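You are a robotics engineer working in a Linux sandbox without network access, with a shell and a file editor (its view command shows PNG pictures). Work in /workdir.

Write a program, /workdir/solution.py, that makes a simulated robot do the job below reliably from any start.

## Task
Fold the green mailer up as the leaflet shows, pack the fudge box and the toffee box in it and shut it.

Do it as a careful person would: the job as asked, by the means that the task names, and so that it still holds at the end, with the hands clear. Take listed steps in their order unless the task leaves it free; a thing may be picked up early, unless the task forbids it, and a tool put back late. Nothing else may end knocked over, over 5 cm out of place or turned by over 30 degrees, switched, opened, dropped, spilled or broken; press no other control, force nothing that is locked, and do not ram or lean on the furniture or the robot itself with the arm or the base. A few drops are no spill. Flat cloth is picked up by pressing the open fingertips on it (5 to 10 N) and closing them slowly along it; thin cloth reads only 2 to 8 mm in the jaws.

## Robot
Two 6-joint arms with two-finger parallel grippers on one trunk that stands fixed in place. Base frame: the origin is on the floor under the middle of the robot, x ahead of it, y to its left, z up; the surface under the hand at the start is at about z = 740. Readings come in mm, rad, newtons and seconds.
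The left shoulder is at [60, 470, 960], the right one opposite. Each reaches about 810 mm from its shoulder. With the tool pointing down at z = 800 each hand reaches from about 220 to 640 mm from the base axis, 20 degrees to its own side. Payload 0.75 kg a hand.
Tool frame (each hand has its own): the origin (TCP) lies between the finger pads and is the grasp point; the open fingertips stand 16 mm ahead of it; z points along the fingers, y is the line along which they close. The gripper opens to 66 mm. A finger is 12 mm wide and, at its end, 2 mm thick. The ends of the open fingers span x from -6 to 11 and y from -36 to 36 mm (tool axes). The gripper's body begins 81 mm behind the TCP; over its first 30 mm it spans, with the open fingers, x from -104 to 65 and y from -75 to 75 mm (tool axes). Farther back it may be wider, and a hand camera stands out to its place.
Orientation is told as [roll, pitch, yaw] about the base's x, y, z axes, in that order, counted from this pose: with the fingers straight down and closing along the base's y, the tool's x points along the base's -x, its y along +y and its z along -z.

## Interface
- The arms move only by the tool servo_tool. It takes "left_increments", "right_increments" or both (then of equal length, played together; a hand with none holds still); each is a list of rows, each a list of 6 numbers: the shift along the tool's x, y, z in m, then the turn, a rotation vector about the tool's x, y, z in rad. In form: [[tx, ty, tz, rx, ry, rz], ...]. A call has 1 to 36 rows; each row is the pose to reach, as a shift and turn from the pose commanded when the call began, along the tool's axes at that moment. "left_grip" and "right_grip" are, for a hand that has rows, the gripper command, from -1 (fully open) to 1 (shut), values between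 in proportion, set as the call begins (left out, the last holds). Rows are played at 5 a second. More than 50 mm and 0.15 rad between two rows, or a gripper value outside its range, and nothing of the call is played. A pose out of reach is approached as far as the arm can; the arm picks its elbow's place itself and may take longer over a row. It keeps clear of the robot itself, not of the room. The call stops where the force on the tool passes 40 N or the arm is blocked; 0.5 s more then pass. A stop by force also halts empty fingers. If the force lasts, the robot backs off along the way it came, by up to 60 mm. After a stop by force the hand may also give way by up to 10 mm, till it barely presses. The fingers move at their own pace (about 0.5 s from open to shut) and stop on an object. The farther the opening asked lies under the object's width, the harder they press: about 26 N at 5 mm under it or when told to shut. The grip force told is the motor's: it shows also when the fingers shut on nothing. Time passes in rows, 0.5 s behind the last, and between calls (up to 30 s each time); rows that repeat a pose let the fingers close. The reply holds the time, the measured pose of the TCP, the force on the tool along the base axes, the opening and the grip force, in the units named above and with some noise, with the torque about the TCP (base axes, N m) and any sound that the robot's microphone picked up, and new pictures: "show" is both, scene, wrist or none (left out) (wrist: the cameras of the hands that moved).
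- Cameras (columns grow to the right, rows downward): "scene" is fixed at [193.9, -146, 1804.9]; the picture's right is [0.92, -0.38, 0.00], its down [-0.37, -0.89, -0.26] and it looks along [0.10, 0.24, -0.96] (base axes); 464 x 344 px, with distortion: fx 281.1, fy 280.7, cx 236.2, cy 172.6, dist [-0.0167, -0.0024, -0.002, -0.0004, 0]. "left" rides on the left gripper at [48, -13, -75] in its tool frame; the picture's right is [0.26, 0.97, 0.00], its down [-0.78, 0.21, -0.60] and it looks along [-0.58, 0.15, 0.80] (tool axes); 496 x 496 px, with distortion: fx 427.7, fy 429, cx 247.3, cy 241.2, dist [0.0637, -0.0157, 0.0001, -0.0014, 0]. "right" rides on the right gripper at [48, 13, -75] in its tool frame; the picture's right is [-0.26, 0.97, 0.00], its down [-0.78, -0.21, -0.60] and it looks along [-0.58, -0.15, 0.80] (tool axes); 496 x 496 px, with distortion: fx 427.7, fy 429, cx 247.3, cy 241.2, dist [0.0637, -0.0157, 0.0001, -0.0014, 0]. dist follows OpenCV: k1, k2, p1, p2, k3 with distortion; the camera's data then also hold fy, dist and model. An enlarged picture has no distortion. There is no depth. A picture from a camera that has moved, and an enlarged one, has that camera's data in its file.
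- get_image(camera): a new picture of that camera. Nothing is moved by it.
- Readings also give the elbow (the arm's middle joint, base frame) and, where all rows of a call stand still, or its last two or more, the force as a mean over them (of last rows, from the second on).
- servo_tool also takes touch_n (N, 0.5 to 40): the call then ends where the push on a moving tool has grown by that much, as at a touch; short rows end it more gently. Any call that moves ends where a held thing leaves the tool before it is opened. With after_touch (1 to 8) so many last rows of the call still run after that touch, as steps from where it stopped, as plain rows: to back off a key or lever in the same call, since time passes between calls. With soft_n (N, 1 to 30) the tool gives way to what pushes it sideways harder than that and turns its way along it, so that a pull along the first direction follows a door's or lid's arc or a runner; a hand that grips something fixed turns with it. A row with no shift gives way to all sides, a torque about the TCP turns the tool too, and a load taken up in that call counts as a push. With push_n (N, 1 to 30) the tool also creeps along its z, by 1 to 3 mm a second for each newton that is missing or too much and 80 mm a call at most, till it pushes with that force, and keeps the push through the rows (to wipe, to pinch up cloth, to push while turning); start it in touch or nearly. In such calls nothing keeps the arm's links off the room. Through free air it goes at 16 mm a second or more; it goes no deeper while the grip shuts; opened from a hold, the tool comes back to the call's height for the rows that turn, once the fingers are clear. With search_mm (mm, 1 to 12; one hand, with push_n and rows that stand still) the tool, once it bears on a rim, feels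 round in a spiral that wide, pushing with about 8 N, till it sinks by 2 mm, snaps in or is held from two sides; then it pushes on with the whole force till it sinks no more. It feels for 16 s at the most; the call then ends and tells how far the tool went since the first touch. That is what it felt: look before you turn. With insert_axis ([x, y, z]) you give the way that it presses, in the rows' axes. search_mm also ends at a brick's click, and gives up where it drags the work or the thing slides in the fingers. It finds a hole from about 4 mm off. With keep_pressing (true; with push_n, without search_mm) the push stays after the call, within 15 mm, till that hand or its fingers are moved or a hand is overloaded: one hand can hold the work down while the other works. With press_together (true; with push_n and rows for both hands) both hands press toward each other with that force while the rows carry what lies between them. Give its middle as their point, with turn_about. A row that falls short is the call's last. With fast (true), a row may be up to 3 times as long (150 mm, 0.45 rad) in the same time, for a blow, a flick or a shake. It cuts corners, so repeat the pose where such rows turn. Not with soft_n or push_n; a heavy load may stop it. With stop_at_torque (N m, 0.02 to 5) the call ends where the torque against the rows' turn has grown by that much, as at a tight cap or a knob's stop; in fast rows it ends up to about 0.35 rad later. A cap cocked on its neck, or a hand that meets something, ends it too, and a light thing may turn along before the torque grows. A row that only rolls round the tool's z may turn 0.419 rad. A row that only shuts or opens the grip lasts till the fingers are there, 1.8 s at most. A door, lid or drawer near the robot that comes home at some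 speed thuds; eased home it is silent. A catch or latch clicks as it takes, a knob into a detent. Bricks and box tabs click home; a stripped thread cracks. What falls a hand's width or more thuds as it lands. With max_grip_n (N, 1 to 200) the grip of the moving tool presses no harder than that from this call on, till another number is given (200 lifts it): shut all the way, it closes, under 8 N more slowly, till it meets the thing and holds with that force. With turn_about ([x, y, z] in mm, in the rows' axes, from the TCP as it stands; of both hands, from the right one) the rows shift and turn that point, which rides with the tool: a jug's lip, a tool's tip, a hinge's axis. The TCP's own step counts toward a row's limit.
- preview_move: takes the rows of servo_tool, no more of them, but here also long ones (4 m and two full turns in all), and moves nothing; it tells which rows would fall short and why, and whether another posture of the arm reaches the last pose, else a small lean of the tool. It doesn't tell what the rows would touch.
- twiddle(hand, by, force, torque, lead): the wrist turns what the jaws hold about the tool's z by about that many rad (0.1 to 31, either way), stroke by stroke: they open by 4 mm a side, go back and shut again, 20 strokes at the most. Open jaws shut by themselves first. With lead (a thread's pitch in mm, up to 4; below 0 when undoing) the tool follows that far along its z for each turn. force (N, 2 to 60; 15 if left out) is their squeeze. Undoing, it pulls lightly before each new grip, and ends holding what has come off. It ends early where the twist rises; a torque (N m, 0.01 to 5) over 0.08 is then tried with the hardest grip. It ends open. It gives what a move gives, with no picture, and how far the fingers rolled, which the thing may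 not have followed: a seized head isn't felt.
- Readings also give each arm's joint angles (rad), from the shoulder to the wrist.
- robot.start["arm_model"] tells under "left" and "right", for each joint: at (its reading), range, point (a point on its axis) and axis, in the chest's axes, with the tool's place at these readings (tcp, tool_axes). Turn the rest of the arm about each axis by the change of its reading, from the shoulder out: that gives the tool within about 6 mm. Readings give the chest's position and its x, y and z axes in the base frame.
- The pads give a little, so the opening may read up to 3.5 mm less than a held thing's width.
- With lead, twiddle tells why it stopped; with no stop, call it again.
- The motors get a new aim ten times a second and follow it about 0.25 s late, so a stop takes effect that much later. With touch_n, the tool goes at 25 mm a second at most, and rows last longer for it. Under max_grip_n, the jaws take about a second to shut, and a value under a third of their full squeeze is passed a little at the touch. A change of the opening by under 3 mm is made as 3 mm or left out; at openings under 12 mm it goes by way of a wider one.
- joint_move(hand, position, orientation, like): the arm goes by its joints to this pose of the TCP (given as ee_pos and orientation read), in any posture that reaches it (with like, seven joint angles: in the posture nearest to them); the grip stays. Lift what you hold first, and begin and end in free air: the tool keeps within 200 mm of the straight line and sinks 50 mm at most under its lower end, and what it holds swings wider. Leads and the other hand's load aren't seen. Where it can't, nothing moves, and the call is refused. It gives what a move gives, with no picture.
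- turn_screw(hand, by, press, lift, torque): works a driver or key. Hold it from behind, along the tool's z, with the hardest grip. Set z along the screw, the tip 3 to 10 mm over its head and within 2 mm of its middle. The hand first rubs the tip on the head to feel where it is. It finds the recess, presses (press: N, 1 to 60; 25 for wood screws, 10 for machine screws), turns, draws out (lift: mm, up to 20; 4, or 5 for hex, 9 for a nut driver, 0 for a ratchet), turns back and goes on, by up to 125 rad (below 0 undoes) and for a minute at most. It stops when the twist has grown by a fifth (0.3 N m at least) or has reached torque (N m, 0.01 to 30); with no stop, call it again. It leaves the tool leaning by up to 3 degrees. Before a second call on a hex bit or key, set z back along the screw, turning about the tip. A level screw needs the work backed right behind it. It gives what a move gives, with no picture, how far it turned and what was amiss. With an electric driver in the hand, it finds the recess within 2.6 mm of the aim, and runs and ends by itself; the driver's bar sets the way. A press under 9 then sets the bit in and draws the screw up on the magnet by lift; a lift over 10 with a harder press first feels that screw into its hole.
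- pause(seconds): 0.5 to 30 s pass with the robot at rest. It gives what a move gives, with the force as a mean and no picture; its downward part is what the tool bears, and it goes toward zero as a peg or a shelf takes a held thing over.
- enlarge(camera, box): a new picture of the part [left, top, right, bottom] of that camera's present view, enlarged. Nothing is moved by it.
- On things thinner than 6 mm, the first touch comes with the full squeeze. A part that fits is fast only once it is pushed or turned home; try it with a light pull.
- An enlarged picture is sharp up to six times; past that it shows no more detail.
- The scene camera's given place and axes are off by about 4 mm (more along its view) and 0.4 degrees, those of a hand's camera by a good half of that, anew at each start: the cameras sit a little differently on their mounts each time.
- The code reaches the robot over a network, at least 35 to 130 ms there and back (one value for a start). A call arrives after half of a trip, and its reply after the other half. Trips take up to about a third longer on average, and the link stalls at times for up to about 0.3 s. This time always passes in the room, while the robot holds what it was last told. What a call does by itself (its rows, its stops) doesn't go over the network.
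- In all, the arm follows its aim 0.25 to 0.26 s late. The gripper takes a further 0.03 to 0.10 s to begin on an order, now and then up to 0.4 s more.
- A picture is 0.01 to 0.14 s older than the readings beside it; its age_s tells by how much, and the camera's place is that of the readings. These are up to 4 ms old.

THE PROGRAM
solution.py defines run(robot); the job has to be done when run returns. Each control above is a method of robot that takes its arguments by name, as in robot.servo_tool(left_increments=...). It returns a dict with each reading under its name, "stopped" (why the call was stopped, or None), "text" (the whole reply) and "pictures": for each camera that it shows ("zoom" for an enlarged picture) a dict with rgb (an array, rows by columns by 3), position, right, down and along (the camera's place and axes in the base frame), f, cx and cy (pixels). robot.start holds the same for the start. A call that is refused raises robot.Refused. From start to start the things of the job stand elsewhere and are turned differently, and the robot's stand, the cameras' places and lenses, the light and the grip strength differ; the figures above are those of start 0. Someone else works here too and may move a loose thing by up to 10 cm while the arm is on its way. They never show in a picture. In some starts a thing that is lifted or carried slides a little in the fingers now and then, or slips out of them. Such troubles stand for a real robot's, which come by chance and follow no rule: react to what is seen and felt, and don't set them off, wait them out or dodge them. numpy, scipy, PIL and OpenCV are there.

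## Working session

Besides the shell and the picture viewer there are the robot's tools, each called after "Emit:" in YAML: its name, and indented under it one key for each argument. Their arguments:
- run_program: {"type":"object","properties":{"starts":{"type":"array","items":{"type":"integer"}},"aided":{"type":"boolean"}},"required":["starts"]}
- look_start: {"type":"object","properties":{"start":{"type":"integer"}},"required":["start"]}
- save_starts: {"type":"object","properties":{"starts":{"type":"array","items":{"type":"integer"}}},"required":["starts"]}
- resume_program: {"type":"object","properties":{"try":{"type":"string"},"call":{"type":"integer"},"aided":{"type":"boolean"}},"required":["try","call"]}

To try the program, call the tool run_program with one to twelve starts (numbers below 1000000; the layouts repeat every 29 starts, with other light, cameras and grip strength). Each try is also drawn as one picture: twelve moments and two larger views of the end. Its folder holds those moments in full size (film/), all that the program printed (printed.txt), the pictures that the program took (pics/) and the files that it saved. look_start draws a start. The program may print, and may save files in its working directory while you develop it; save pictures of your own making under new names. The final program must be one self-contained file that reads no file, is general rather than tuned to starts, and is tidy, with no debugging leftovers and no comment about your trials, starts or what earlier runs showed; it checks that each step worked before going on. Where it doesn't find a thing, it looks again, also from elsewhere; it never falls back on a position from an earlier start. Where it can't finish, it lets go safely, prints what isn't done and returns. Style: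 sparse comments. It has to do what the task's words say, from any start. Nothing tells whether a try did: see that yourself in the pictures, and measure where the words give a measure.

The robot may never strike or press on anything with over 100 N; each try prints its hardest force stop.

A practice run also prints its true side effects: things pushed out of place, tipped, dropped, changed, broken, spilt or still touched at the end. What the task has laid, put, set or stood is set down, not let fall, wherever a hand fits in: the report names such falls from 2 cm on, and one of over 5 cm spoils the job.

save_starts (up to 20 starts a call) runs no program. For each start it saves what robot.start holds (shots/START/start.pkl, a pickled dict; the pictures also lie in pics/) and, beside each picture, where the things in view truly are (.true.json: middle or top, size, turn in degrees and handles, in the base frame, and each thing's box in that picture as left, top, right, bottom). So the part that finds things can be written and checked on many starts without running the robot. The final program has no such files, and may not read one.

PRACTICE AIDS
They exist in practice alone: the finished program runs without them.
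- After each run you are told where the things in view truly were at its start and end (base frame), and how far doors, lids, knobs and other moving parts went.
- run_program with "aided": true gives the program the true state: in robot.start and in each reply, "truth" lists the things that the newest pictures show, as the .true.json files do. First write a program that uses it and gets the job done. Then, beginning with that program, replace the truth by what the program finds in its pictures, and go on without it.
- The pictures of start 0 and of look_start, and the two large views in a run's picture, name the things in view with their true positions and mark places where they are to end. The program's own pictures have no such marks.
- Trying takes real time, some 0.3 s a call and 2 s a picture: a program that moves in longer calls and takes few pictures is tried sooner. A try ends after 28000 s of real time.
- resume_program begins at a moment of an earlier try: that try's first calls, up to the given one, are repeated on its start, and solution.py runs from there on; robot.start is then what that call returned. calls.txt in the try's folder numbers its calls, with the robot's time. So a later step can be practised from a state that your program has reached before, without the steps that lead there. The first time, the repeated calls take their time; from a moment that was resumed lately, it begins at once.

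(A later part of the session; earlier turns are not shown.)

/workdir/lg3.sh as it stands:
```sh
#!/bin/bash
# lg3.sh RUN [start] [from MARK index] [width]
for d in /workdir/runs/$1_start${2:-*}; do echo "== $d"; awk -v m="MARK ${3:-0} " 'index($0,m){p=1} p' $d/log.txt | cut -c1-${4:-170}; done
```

```bash
cd /workdir && cat exp/aid0.py exp/aid1.py && ./lg3.sh 067 18 && ./lg3.sh 067 15
```

```text
import pickle, time
def f1(a): return np.round(np.asarray(a,float),1).tolist()
class Tap:
    def __init__(s,r): s._r=r; s.n=0; s.start=r.start; s.Refused=r.Refused; s.out=open('log.txt','w'); s.T={}; s.F=[0,0]
    def __getattr__(s,k):
        f=getattr(s._r,k)
        def g(**a):
            r=f(**a); s.n+=1
            x=[l for l in r['text'].split('\n') if not l.startswith(('t:','left_','right_','chest','left joints','right joints','stops so far'))]
            if any(x) and k not in('get_image','enlarge'): log(f'>>',' / '.join(x)[:160])
            if r.get('pictures'):
                t=r.get('truth') or []; t=t['things'] if isinstance(t,dict) else t
                for y in t: y['n']=s.n; s.T[y['name'].replace('green mailer','').strip()]=y
            if 'left_force' in r: s.F=[max(a,norm(r[h+'_force'])) for a,h in zip(getattr(s,'F',[0,0]),('left','right'))]
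            if k in('servo_tool','pause') and JOB: trace(s,k,a,r)
            return r
        return g
JOB=None; WATCH=()
def trace(s,k,a,r):
    import sys; f=sys._getframe(2); w=[]
    while f and f.f_code.co_name not in('run_','run'):
        if f.f_code.co_name not in('move','go','swing','travel','<lambda>','<listcomp>'): w.append(f'{f.f_code.co_name}:{f.f_lineno-f.f_code.co_firstlineno}')
        f=f.f_back
    I=inv(JOB.frame); x=[]
    for arm in JOB.arms:
        if arm.name+'_increments' in a or arm in JOB.holding:
            arm.read(r); x.append(f"{arm.name[0]} {np.round(apply(I@arm.pose,TIP)).astype(int).tolist()} F{np.round(arm.force).astype(int).tolist()} g{arm.gap:.1f}".replace(', ',','))
    t=''
    if getattr(JOB,'at',-1) in WATCH and not {'reach','stand_aside','lift_off'}&{y.split(':')[0] for y in w}:
        n0=s.n
        for c in ['scene']+[h for h in('left','right') if h+'_increments' in a]: s.get_image(camera=c)
        t=fmt(*true_state({n:y for n,y in s.T.items() if y['n']>n0}))
    with open('trace.txt','a') as o: print(f'#{s.n}',getattr(JOB,'at',''),'<'.join(w[:2]),*x,t,file=o)
def log(*a): print(f'#{TAP.n}',*a,file=TAP.out,flush=True)
def tap(r):
    global TAP; TAP=Tap(r); return TAP
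NAMES={'front':'front wall','back':'back wall','lid':'lid','tuck':'tuck flap'}
REF={'front wall':(-66.5,0),'back wall':(66.5,0)}
for s_,n_ in ((1,'left'),(-1,'right')):
    REF[n_+' outer wall']=(0,108.3*s_)
    for k_,v_ in (('front ear',)*2,('back ear',)*2,('outer','outer wall'),('top','wall top'),('inner','inner wall'),('wing','lid wing')): NAMES[n_+' '+k_]=n_+' '+v_
def true_state(T):
    A={k:T[v]['now'] for k,v in NAMES.items() if v in T}; m=T.get(''); M=None
    if m: M=on_table(*m['centre'][:2],m['yaw']+90)
    P=np.array([REF[n] for n in REF if n in T]+([(0,0)] if m else [])); Q=np.array([T[n]['pivot'][:2] for n in REF if n in T]+([m['centre'][:2]] if m else []))
    if len(P)>=3:
        a,c=P-P.mean(0),Q-Q.mean(0); y=np.degrees(np.arctan2((a[:,0]*c[:,1]-a[:,1]*c[:,0]).sum(),(a*c).sum())); M=on_table(*(Q.mean(0)-rz(y)[:2,:2]@P.mean(0)),y)
    return M,A
def fmt(M,A):
    def a(n): return '%d'%round(A[n]) if n in A else '-'
    return (f'({M[0,3]:.0f},{M[1,3]:.0f},{yaw_of(M):.1f})' if M is not None else '()')+f" F{a('front')} B{a('back')} l{a('lid')} t{a('tuck')}"+''.join(f" |e{a(d+' front ear')},{a(d+' back ear')} s{a(d+' outer')},{a(d+' top')},{a(d+' inner')} w{a(d+' wing')}" for d in ('left','right'))
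def peek(tag,arm,*names,pt=None):
    n0=TAP.n; TAP.get_image(camera=arm.name); M,A=true_state({n:y for n,y in TAP.T.items() if y['n']>n0})
    if any(crease(n,arm.name) not in A for n in names): TAP.get_image(camera='scene'); M,A=true_state({n:y for n,y in TAP.T.items() if y['n']>n0})
    log(tag,f1(apply(mirror(arm,inv(JOB.frame)@arm.pose),TIP if pt is None else pt)),np.round(arm.force).astype(int).tolist(),*[A.get(crease(n,arm.name)) for n in names])
def begin(robot):
    global JOB
    JOB=job=Packing(tap(robot)); job.at=0
    if STATE: resume(job)
    return job
def pack_pic(p): return dict({k:v for k,v in p.items() if k!='rgb'},png=cv2.imencode('.png',p['rgb'])[1])
def record(b,kind,pics,n0,**k):
    T={n:x for n,x in TAP.T.items() if x['n']>n0}
    arms={a.name:dict(joints=a.joints,reading=a.reading,offsets=a.offsets,mount=a.mount,gap=a.gap,holding=a in getattr(b,'holding',{})) for a in b.arms}
    with open('looks.pkl','ab') as f: pickle.dump(dict(n=TAP.n,kind=kind,step=getattr(b,'step_name',''),frame=b.frame,angles=dict(b.angles),pics={c:pack_pic(p) for c,p in pics.items()},arms=arms,truth=T,**k),f)
    return T
def mark(b,tag=''):
    st={k:v for k,v in b.__dict__.items() if k not in('robot','reply','left','right','arms','holding')}
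    with open('states.pkl','ab') as f: pickle.dump(dict(n=TAP.n,st=st,arms=[a.__dict__ for a in b.arms],holding={a.name:T for a,T in b.holding.items()}),f)
    log('MARK',tag,'t',round(b.reply['t']),'Fmax',np.round(getattr(TAP,'F',[0,0])).tolist()); TAP.F=[0,0]
def resume(b):
    s=pickle.loads(STATE); b.__dict__.update(s['st']); TAP.n=s['n']
    for a,d in zip(b.arms,s['arms']): a.__dict__.update(d)
    b.holding={getattr(b,n):T for n,T in s['holding'].items()}
STATE=None

def run(robot):
    try: run_(robot)
    except Exception:
        import traceback; log('CRASH',traceback.format_exc()); print('crash')
def run_(robot):
    global JOB
    JOB=job=Packing(tap(robot)); job.at=0
    if STATE: resume(job)
    steps=job.steps()
    for i in range(job.at,min(len(steps),LAST+1)):
        name,step=steps[i]; job.at=i; job.step_name=name; mark(job,f'{i} {name}')
        for attempt in range(TRIES):
            try: step(); break
            except Setback as why:
                log('SETBACK',name,'|',why,[(f1(apply(inv(job.frame)@a.pose,TIP)),np.round(a.force).tolist(),a.gap) for a in job.arms]); job.look()
                try: job.let_go()
                except Setback as why: log('LETGO',why)
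                job.look()
        else: print('gave up at',name); return
    job.at=i+1; mark(job,'end'); job.look(); print('done')
LAST=99; TRIES=2
== /workdir/runs/067_start18
#0 MARK 0 laying out the work t 0 Fmax [0, 0]
#4    (344,-173,-29.3) F0 B0 l0 t- |e0,- s0,0,- w- |e0,0 s0,0,0 w0
#13    (344,-173,-29.3) F- B0 l0 t0 |e0,0 s0,0,0 w0 |e-,0 s0,-,- w0
#13 cal [0.1, 0.1, -0.2] [1.3, 0.1, -0.1, -1.6, -1.9, -2.3] [-1.3, 0.7, 1.0, 0.4, 0.1, 0.9] 0.75
#15    toffee [402.0, -476.0, 750.0] 59.0 0 fresh [198.7, -235.5]
#17    fudge [378.0, 340.0, 751.0] -25.0 0 fresh [-221.6, 464.3]
#19    fudge [378.0, 340.0, 751.0] -25.0 0 fresh [-221.6, 464.3]
#22    fudge [378.0, 340.0, 751.0] -25.0 0 fresh [-221.6, 464.3]
#36    (344,-173,-29.3) F0 B0 l0 t- |e-,0 s0,-,- w0 |e0,0 s0,0,0 w0
#41    (344,-173,-29.3) F0 B0 l0 t- |e0,0 s0,-,- w- |e0,0 s0,0,0 w0
#51    (330,-157,-31.6) F0 B0 l0 t- |e-,0 s0,-,- w0 |e0,0 s0,0,0 w0
#56    (330,-157,-31.6) F0 B0 l0 t- |e0,0 s0,-,- w- |e0,0 s0,0,0 w0
#66    (317,-140,-33.8) F0 B0 l0 t0 |e-,0 s-,-,- w0 |e0,0 s0,0,0 w0
#71    (317,-140,-33.8) F0 B0 l0 t- |e0,0 s0,-,- w- |e0,0 s0,0,0 w0
#81    (307,-116,-36.0) F- B0 l0 t0 |e0,0 s-,-,0 w0 |e-,0 s0,0,0 w0
#86    (307,-116,-35.9) F0 B0 l0 t- |e-,0 s0,-,- w0 |e0,0 s0,0,0 w0
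#96    (303,-95,-37.9) F- B0 l0 t0 |e0,- s-,0,0 w0 |e-,0 s0,0,0 w0
#101    (303,-95,-37.9) F0 B0 l0 t- |e0,0 s0,-,- w- |e0,0 s0,0,0 w0
#111    (301,-70,-39.7) F- B0 l0 t0 |e0,- s0,0,0 w- |e-,0 s0,0,0 w0
#111 SETBACK laying out the work | the mailer does not slide into place [([-156.0, 283.0, 145.5], [-3.0, 2.0, 1.0], 65.7), ([161.5, -102.3, 142.7], [7.0, 5.0, 0.0], 0.0)]
#114    (301,-70,-39.7) F- B0 l0 t0 |e0,- s0,0,0 w- |e-,0 s0,0,0 w0
#128    (301,-70,-39.7) F- B0 l0 t0 |e0,- s0,0,0 w- |e-,0 s0,0,0 w0
#131    (301,-70,-39.7) F- B0 l0 t0 |e0,- s0,0,0 w- |e-,0 s0,0,0 w0
#140    (301,-70,-39.7) F0 B0 l0 t0 |e0,0 s0,0,0 w0 |e-,0 s-,-,- w0
#140 cal [-0.0, 0.1, -0.7] [1.3, 0.1, -0.0, -1.6, -1.8, -2.6] [0.2, 0.3, 0.1, 0.9, -0.1, -0.4] 0.47
#142    toffee [402.0, -476.0, 750.0] 59.0 0 fresh [337.2, -248.4]
#144    fudge [384.0, 449.0, 751.0] 1.0 0 fresh [-267.1, 452.2]
#148    (301,-70,-39.7) F- B0 l0 t0 |e0,- s0,0,0 w- |e-,0 s0,0,0 w0
#153    (301,-70,-39.8) F0 B0 l0 t- |e0,0 s0,-,0 w- |e-,0 s0,0,0 w0
#163    (299,-17,-43.3) F- B0 l0 t0 |e0,- s0,0,0 w- |e-,0 s0,0,0 w0
#168    (299,-17,-43.3) F- B0 l- t- |e0,0 s0,0,0 w0 |e-,0 s0,0,0 w0
#178    (290,-3,-11.5) F- B0 l- t- |e0,0 s0,0,0 w0 |e-,0 s0,0,0 w0
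#183    (290,-3,-11.5) F- B- l- t- |e0,0 s0,0,0 w0 |e0,0 s0,0,0 w0
#193    (277,1,-5.8) F- B- l- t- |e0,0 s0,0,0 w0 |e0,0 s0,0,0 w0
#198    (277,1,-5.8) F- B- l- t- |e0,0 s0,0,0 w0 |e0,0 s0,0,0 w0
#208    (275,2,-4.5) F- B- l- t- |e0,0 s0,0,0 w0 |e0,0 s0,0,0 w0
#213    (275,2,-4.5) F- B- l- t- |e0,0 s0,0,0 w0 |e0,0 s0,0,0 w0
#223    (283,-1,-1.9) F- B- l- t- |e0,0 s0,0,0 w0 |e0,0 s0,0,0 w0
#223 SETBACK laying out the work | the mailer does not slide into place [([67.5, 252.1, 144.7], [7.0, -5.0, -2.0], 0.0), ([84.5, -247.1, 142.6], [8.0, 5.0, -3.0], 0.0)]
#226    (283,-1,-1.9) F- B- l- t- |e0,0 s0,0,0 w0 |e0,0 s0,0,0 w0
#240    (283,-1,-1.9) F- B- l- t- |e0,0 s0,0,0 w0 |e0,0 s0,0,0 w0
== /workdir/runs/067_start15
#0 MARK 0 laying out the work t 0 Fmax [0, 0]
#4    (296,-104,21.4) F- B0 l- t- |e0,0 s0,0,0 w0 |e0,0 s0,0,0 w-
#13    (296,-104,21.4) F- B0 l0 t0 |e-,0 s0,-,- w0 |e0,0 s0,0,0 w0
#13 cal [-0.7, -0.6, 0.2] [-1.2, 0.1, -0.1, 2.5, 1.3, -1.7] [0.2, -0.1, -0.0, -0.4, 0.6, 1.4] 0.47
#15    toffee [436.0, -494.0, 750.0] 154.0 0 fresh [-12.6, -414.2]
#17    fudge [388.0, 326.0, 751.0] -117.0 0 fresh [242.5, 366.5]
#19    fudge [388.0, 326.0, 751.0] -117.0 0 fresh [242.5, 366.5]
#22    fudge [388.0, 326.0, 751.0] -117.0 0 fresh [242.5, 366.5]
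#36    (296,-104,21.5) F0 B0 l- t- |e-,0 s-,0,0 w0 |e0,0 s0,0,0 w0
#41    (296,-104,21.5) F0 B0 l0 t- |e-,0 s0,-,- w0 |e0,0 s0,0,0 w0
#51    (298,-19,22.5) F- B0 l0 t- |e-,0 s0,0,0 w0 |e0,0 s0,0,0 w-
#56    (298,-19,22.5) F- B- l- t- |e0,0 s0,0,0 w0 |e0,0 s0,0,0 w0
#66    (290,-3,6.1) F- B- l- t- |e0,0 s0,0,0 w0 |e0,0 s0,0,0 w0
#71    (290,-3,6.1) F- B- l- t- |e0,0 s0,0,0 w0 |e0,0 s0,0,0 w0
#81    (288,-1,2.6) F- B- l- t- |e0,0 s0,0,0 w0 |e0,0 s0,0,0 w0
#84    (288,-1,2.6) F- B- l- t- |e0,0 s0,0,0 w0 |e0,0 s0,0,0 w0
#93    (288,-1,2.6) F- B0 l0 t0 |e-,0 s0,0,- w0 |e-,0 s0,0,0 w0
#93 cal [-0.1, -0.8, -0.0] [-1.2, 0.2, -0.1, 2.5, 1.2, -1.7] [0.2, -0.2, -0.1, -0.5, 0.6, 1.3] 0.54
#93 MARK 1 the back wall t 113 Fmax [20.0, 25.0]
#97    (288,-1,2.6) F- B0 l0 t0 |e-,0 s0,0,0 w0 |e-,0 s0,0,- w0
#113    (291,0,2.4) F- B0 l0 t0 |e-,0 s0,0,0 w34 |e-,0 s0,0,- w0
#119    (290,0,2.2) F0 B0 l0 t0 |e-,0 s0,-,- w34 |e0,0 s0,0,0 w-
#132    (289,1,3.1) F0 B59 l7 t0 |e-,0 s0,-,- w0 |e0,0 s0,0,0 w-
#136    (397,4,-1.8) F1 B57 l7 t0 |e-,0 s0,-,- w1 |e0,0 s0,0,0 w-
#145    (390,8,-4.0) F- B93 l2 t0 |e-,-12 s0,0,0 w2 |e0,- s0,0,0 w-
#149    (391,8,-4.3) F1 B93 l2 t0 |e-,-12 s0,0,0 w2 |e0,- s0,-,- w0
#162    (381,10,-4.5) F- B- l1 t0 |e-,-12 s0,0,0 w1 |e-,-12 s1,0,0 w0
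#162 MARK 2 the front wall t 234 Fmax [25.0, 23.0]
#167    (381,10,-4.6) F16 B86 l1 t0 |e0,- s0,-,- w- |e0,-12 s1,0,0 w0
#177    (381,11,-4.8) F44 B86 l1 t- |e0,- s0,-,- w1 |e0,-12 s0,0,0 w0
#183    (381,11,-4.6) F44 B86 l1 t0 |e0,- s0,-,- w- |e0,-12 s0,0,0 w0
#194    (382,11,-4.9) F85 B86 l1 t- |e-7,- s0,-,- w1 |e-7,-12 s0,0,0 w0
#195 MARK 3 the left back ear t 295 Fmax [12.0, 20.0]
#202    (383,11,-4.7) F85 B86 l1 t- |e-7,- s-,0,0 w1 |e-7,-12 s0,0,- w0
#213    (383,12,-4.8) F85 B77 l- t- |e-7,85 s0,0,0 w1 |e-7,-12 s0,0,- w-
#213 MARK 4 the left front ear t 337 Fmax [14.0, 21.0]
#224    (383,12,-4.8) F85 B77 l1 t- |e88,85 s0,0,- w1 |e-7,-12 s0,0,- w-
#224 MARK 5 the right back ear t 367 Fmax [16.0, 20.0]
#232    (384,11,-4.8) F85 B77 l1 t- |e88,85 s0,0,0 w1 |e-,- s-,0,0 w0
#243    (382,12,-5.0) F85 B76 l- t- |e88,85 s0,0,- w- |e-7,88 s0,0,0 w0
#243 MARK 6 the right front ear t 415 Fmax [20.0, 11.0]
#254    (382,13,-4.4) F85 B76 l1 t- |e88,85 s0,0,- w- |e87,88 s0,0,- w0
#254 MARK 7 setting the back wall upright t 444 Fmax [18.0, 13.0]
#264    (381,13,-5.4) F85 B88 l1 t- |e88,85 s0,0,- w- |e87,88 s0,0,- w0
#264 MARK 8 the right side wall t 459 Fmax [18.0, 14.0]
#272    (381,12,-5.5) F85 B88 l1 t0 |e88,85 s0,0,- w1 |e-,- s-,0,0 w0
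#300    (380,15,-5.3) F85 B87 l1 t- |e88,85 s0,0,- w- |e87,88 s0,1,0 w-
#300 SETBACK the right side wall | a side flap stays flat [([-5.2, 42.8, 1.1], [3.0, -6.0, 18.0], 0.0), ([-8.5, -241.3, 56.9], [6.0, 6.0, -4.0], 65.7)]
#303    (380,15,-5.3) F85 B87 l1 t- |e88,85 s0,0,- w- |e87,88 s0,1,0 w-
#337    (380,15,-5.0) F- B- l- t- |e88,85 s0,0,0 w1 |e87,88 s0,1,0 w0
#342    (380,15,-5.0) F85 B87 l1 t0 |e88,85 s0,0,- w1 |e-,- s-,1,0 w0
#370    (378,18,-5.1) F85 B86 l1 t- |e88,85 s0,0,- w- |e87,88 s0,3,0 w-
#370 SETBACK the right side wall | a side flap stays flat [([-5.3, 43.1, 1.1], [4.0, -5.0, 18.0], 0.0), ([-6.6, -241.7, 58.1], [7.0, 5.0, -3.0], 65.7)]
#373    (378,18,-5.1) F85 B86 l1 t- |e88,85 s0,0,- w- |e87,88 s0,3,0 w-
#407    (378,19,-4.8) F- B- l- t- |e88,85 s0,0,0 w1 |e87,88 s0,3,0 w0
```

```bash
cd /workdir; ls runs | tail -20; ls exp dev
```

```text
060_start18
060_start2
060_start21
060_start9
061_start0
061_start15
061_start18
061_start9
062_start9
063_start0
063_start15
063_start18
063_start9
064_start15
065_start15
066_start15
067_start0
067_start15
067_start18
067_start2
dev:
a1.py
a2.py
a3.py
a4.py
a5.py
a6.py
a7.py
base.py
cam.py
e1.py
e10.py
e2.py
e3.py
e4.py
e5.py
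e6.py
e7.py
e8.py
e9.py
flat.py
kin.py
mont.py
mot.py
ortho11.npy

exp:
aid0.py
aid1.py
cal0.py
chk.py
dbg.py
dry.py
f.py
flat0.py
g.py
h.py
k.py
kit.py
opt.py
plot.py
smoke.py
stub.py
x1.py
x10.py
x11.py
x12.py
x13.py
x14.py
x15.py
x16.py
x17.py
x18.py
x19.py
x2.py
x20.py
x21.py
x22.py
x23.py
x3.py
x4.py
x5.py
x6.py
x7.py
x8.py
x9.py
y1.py
```

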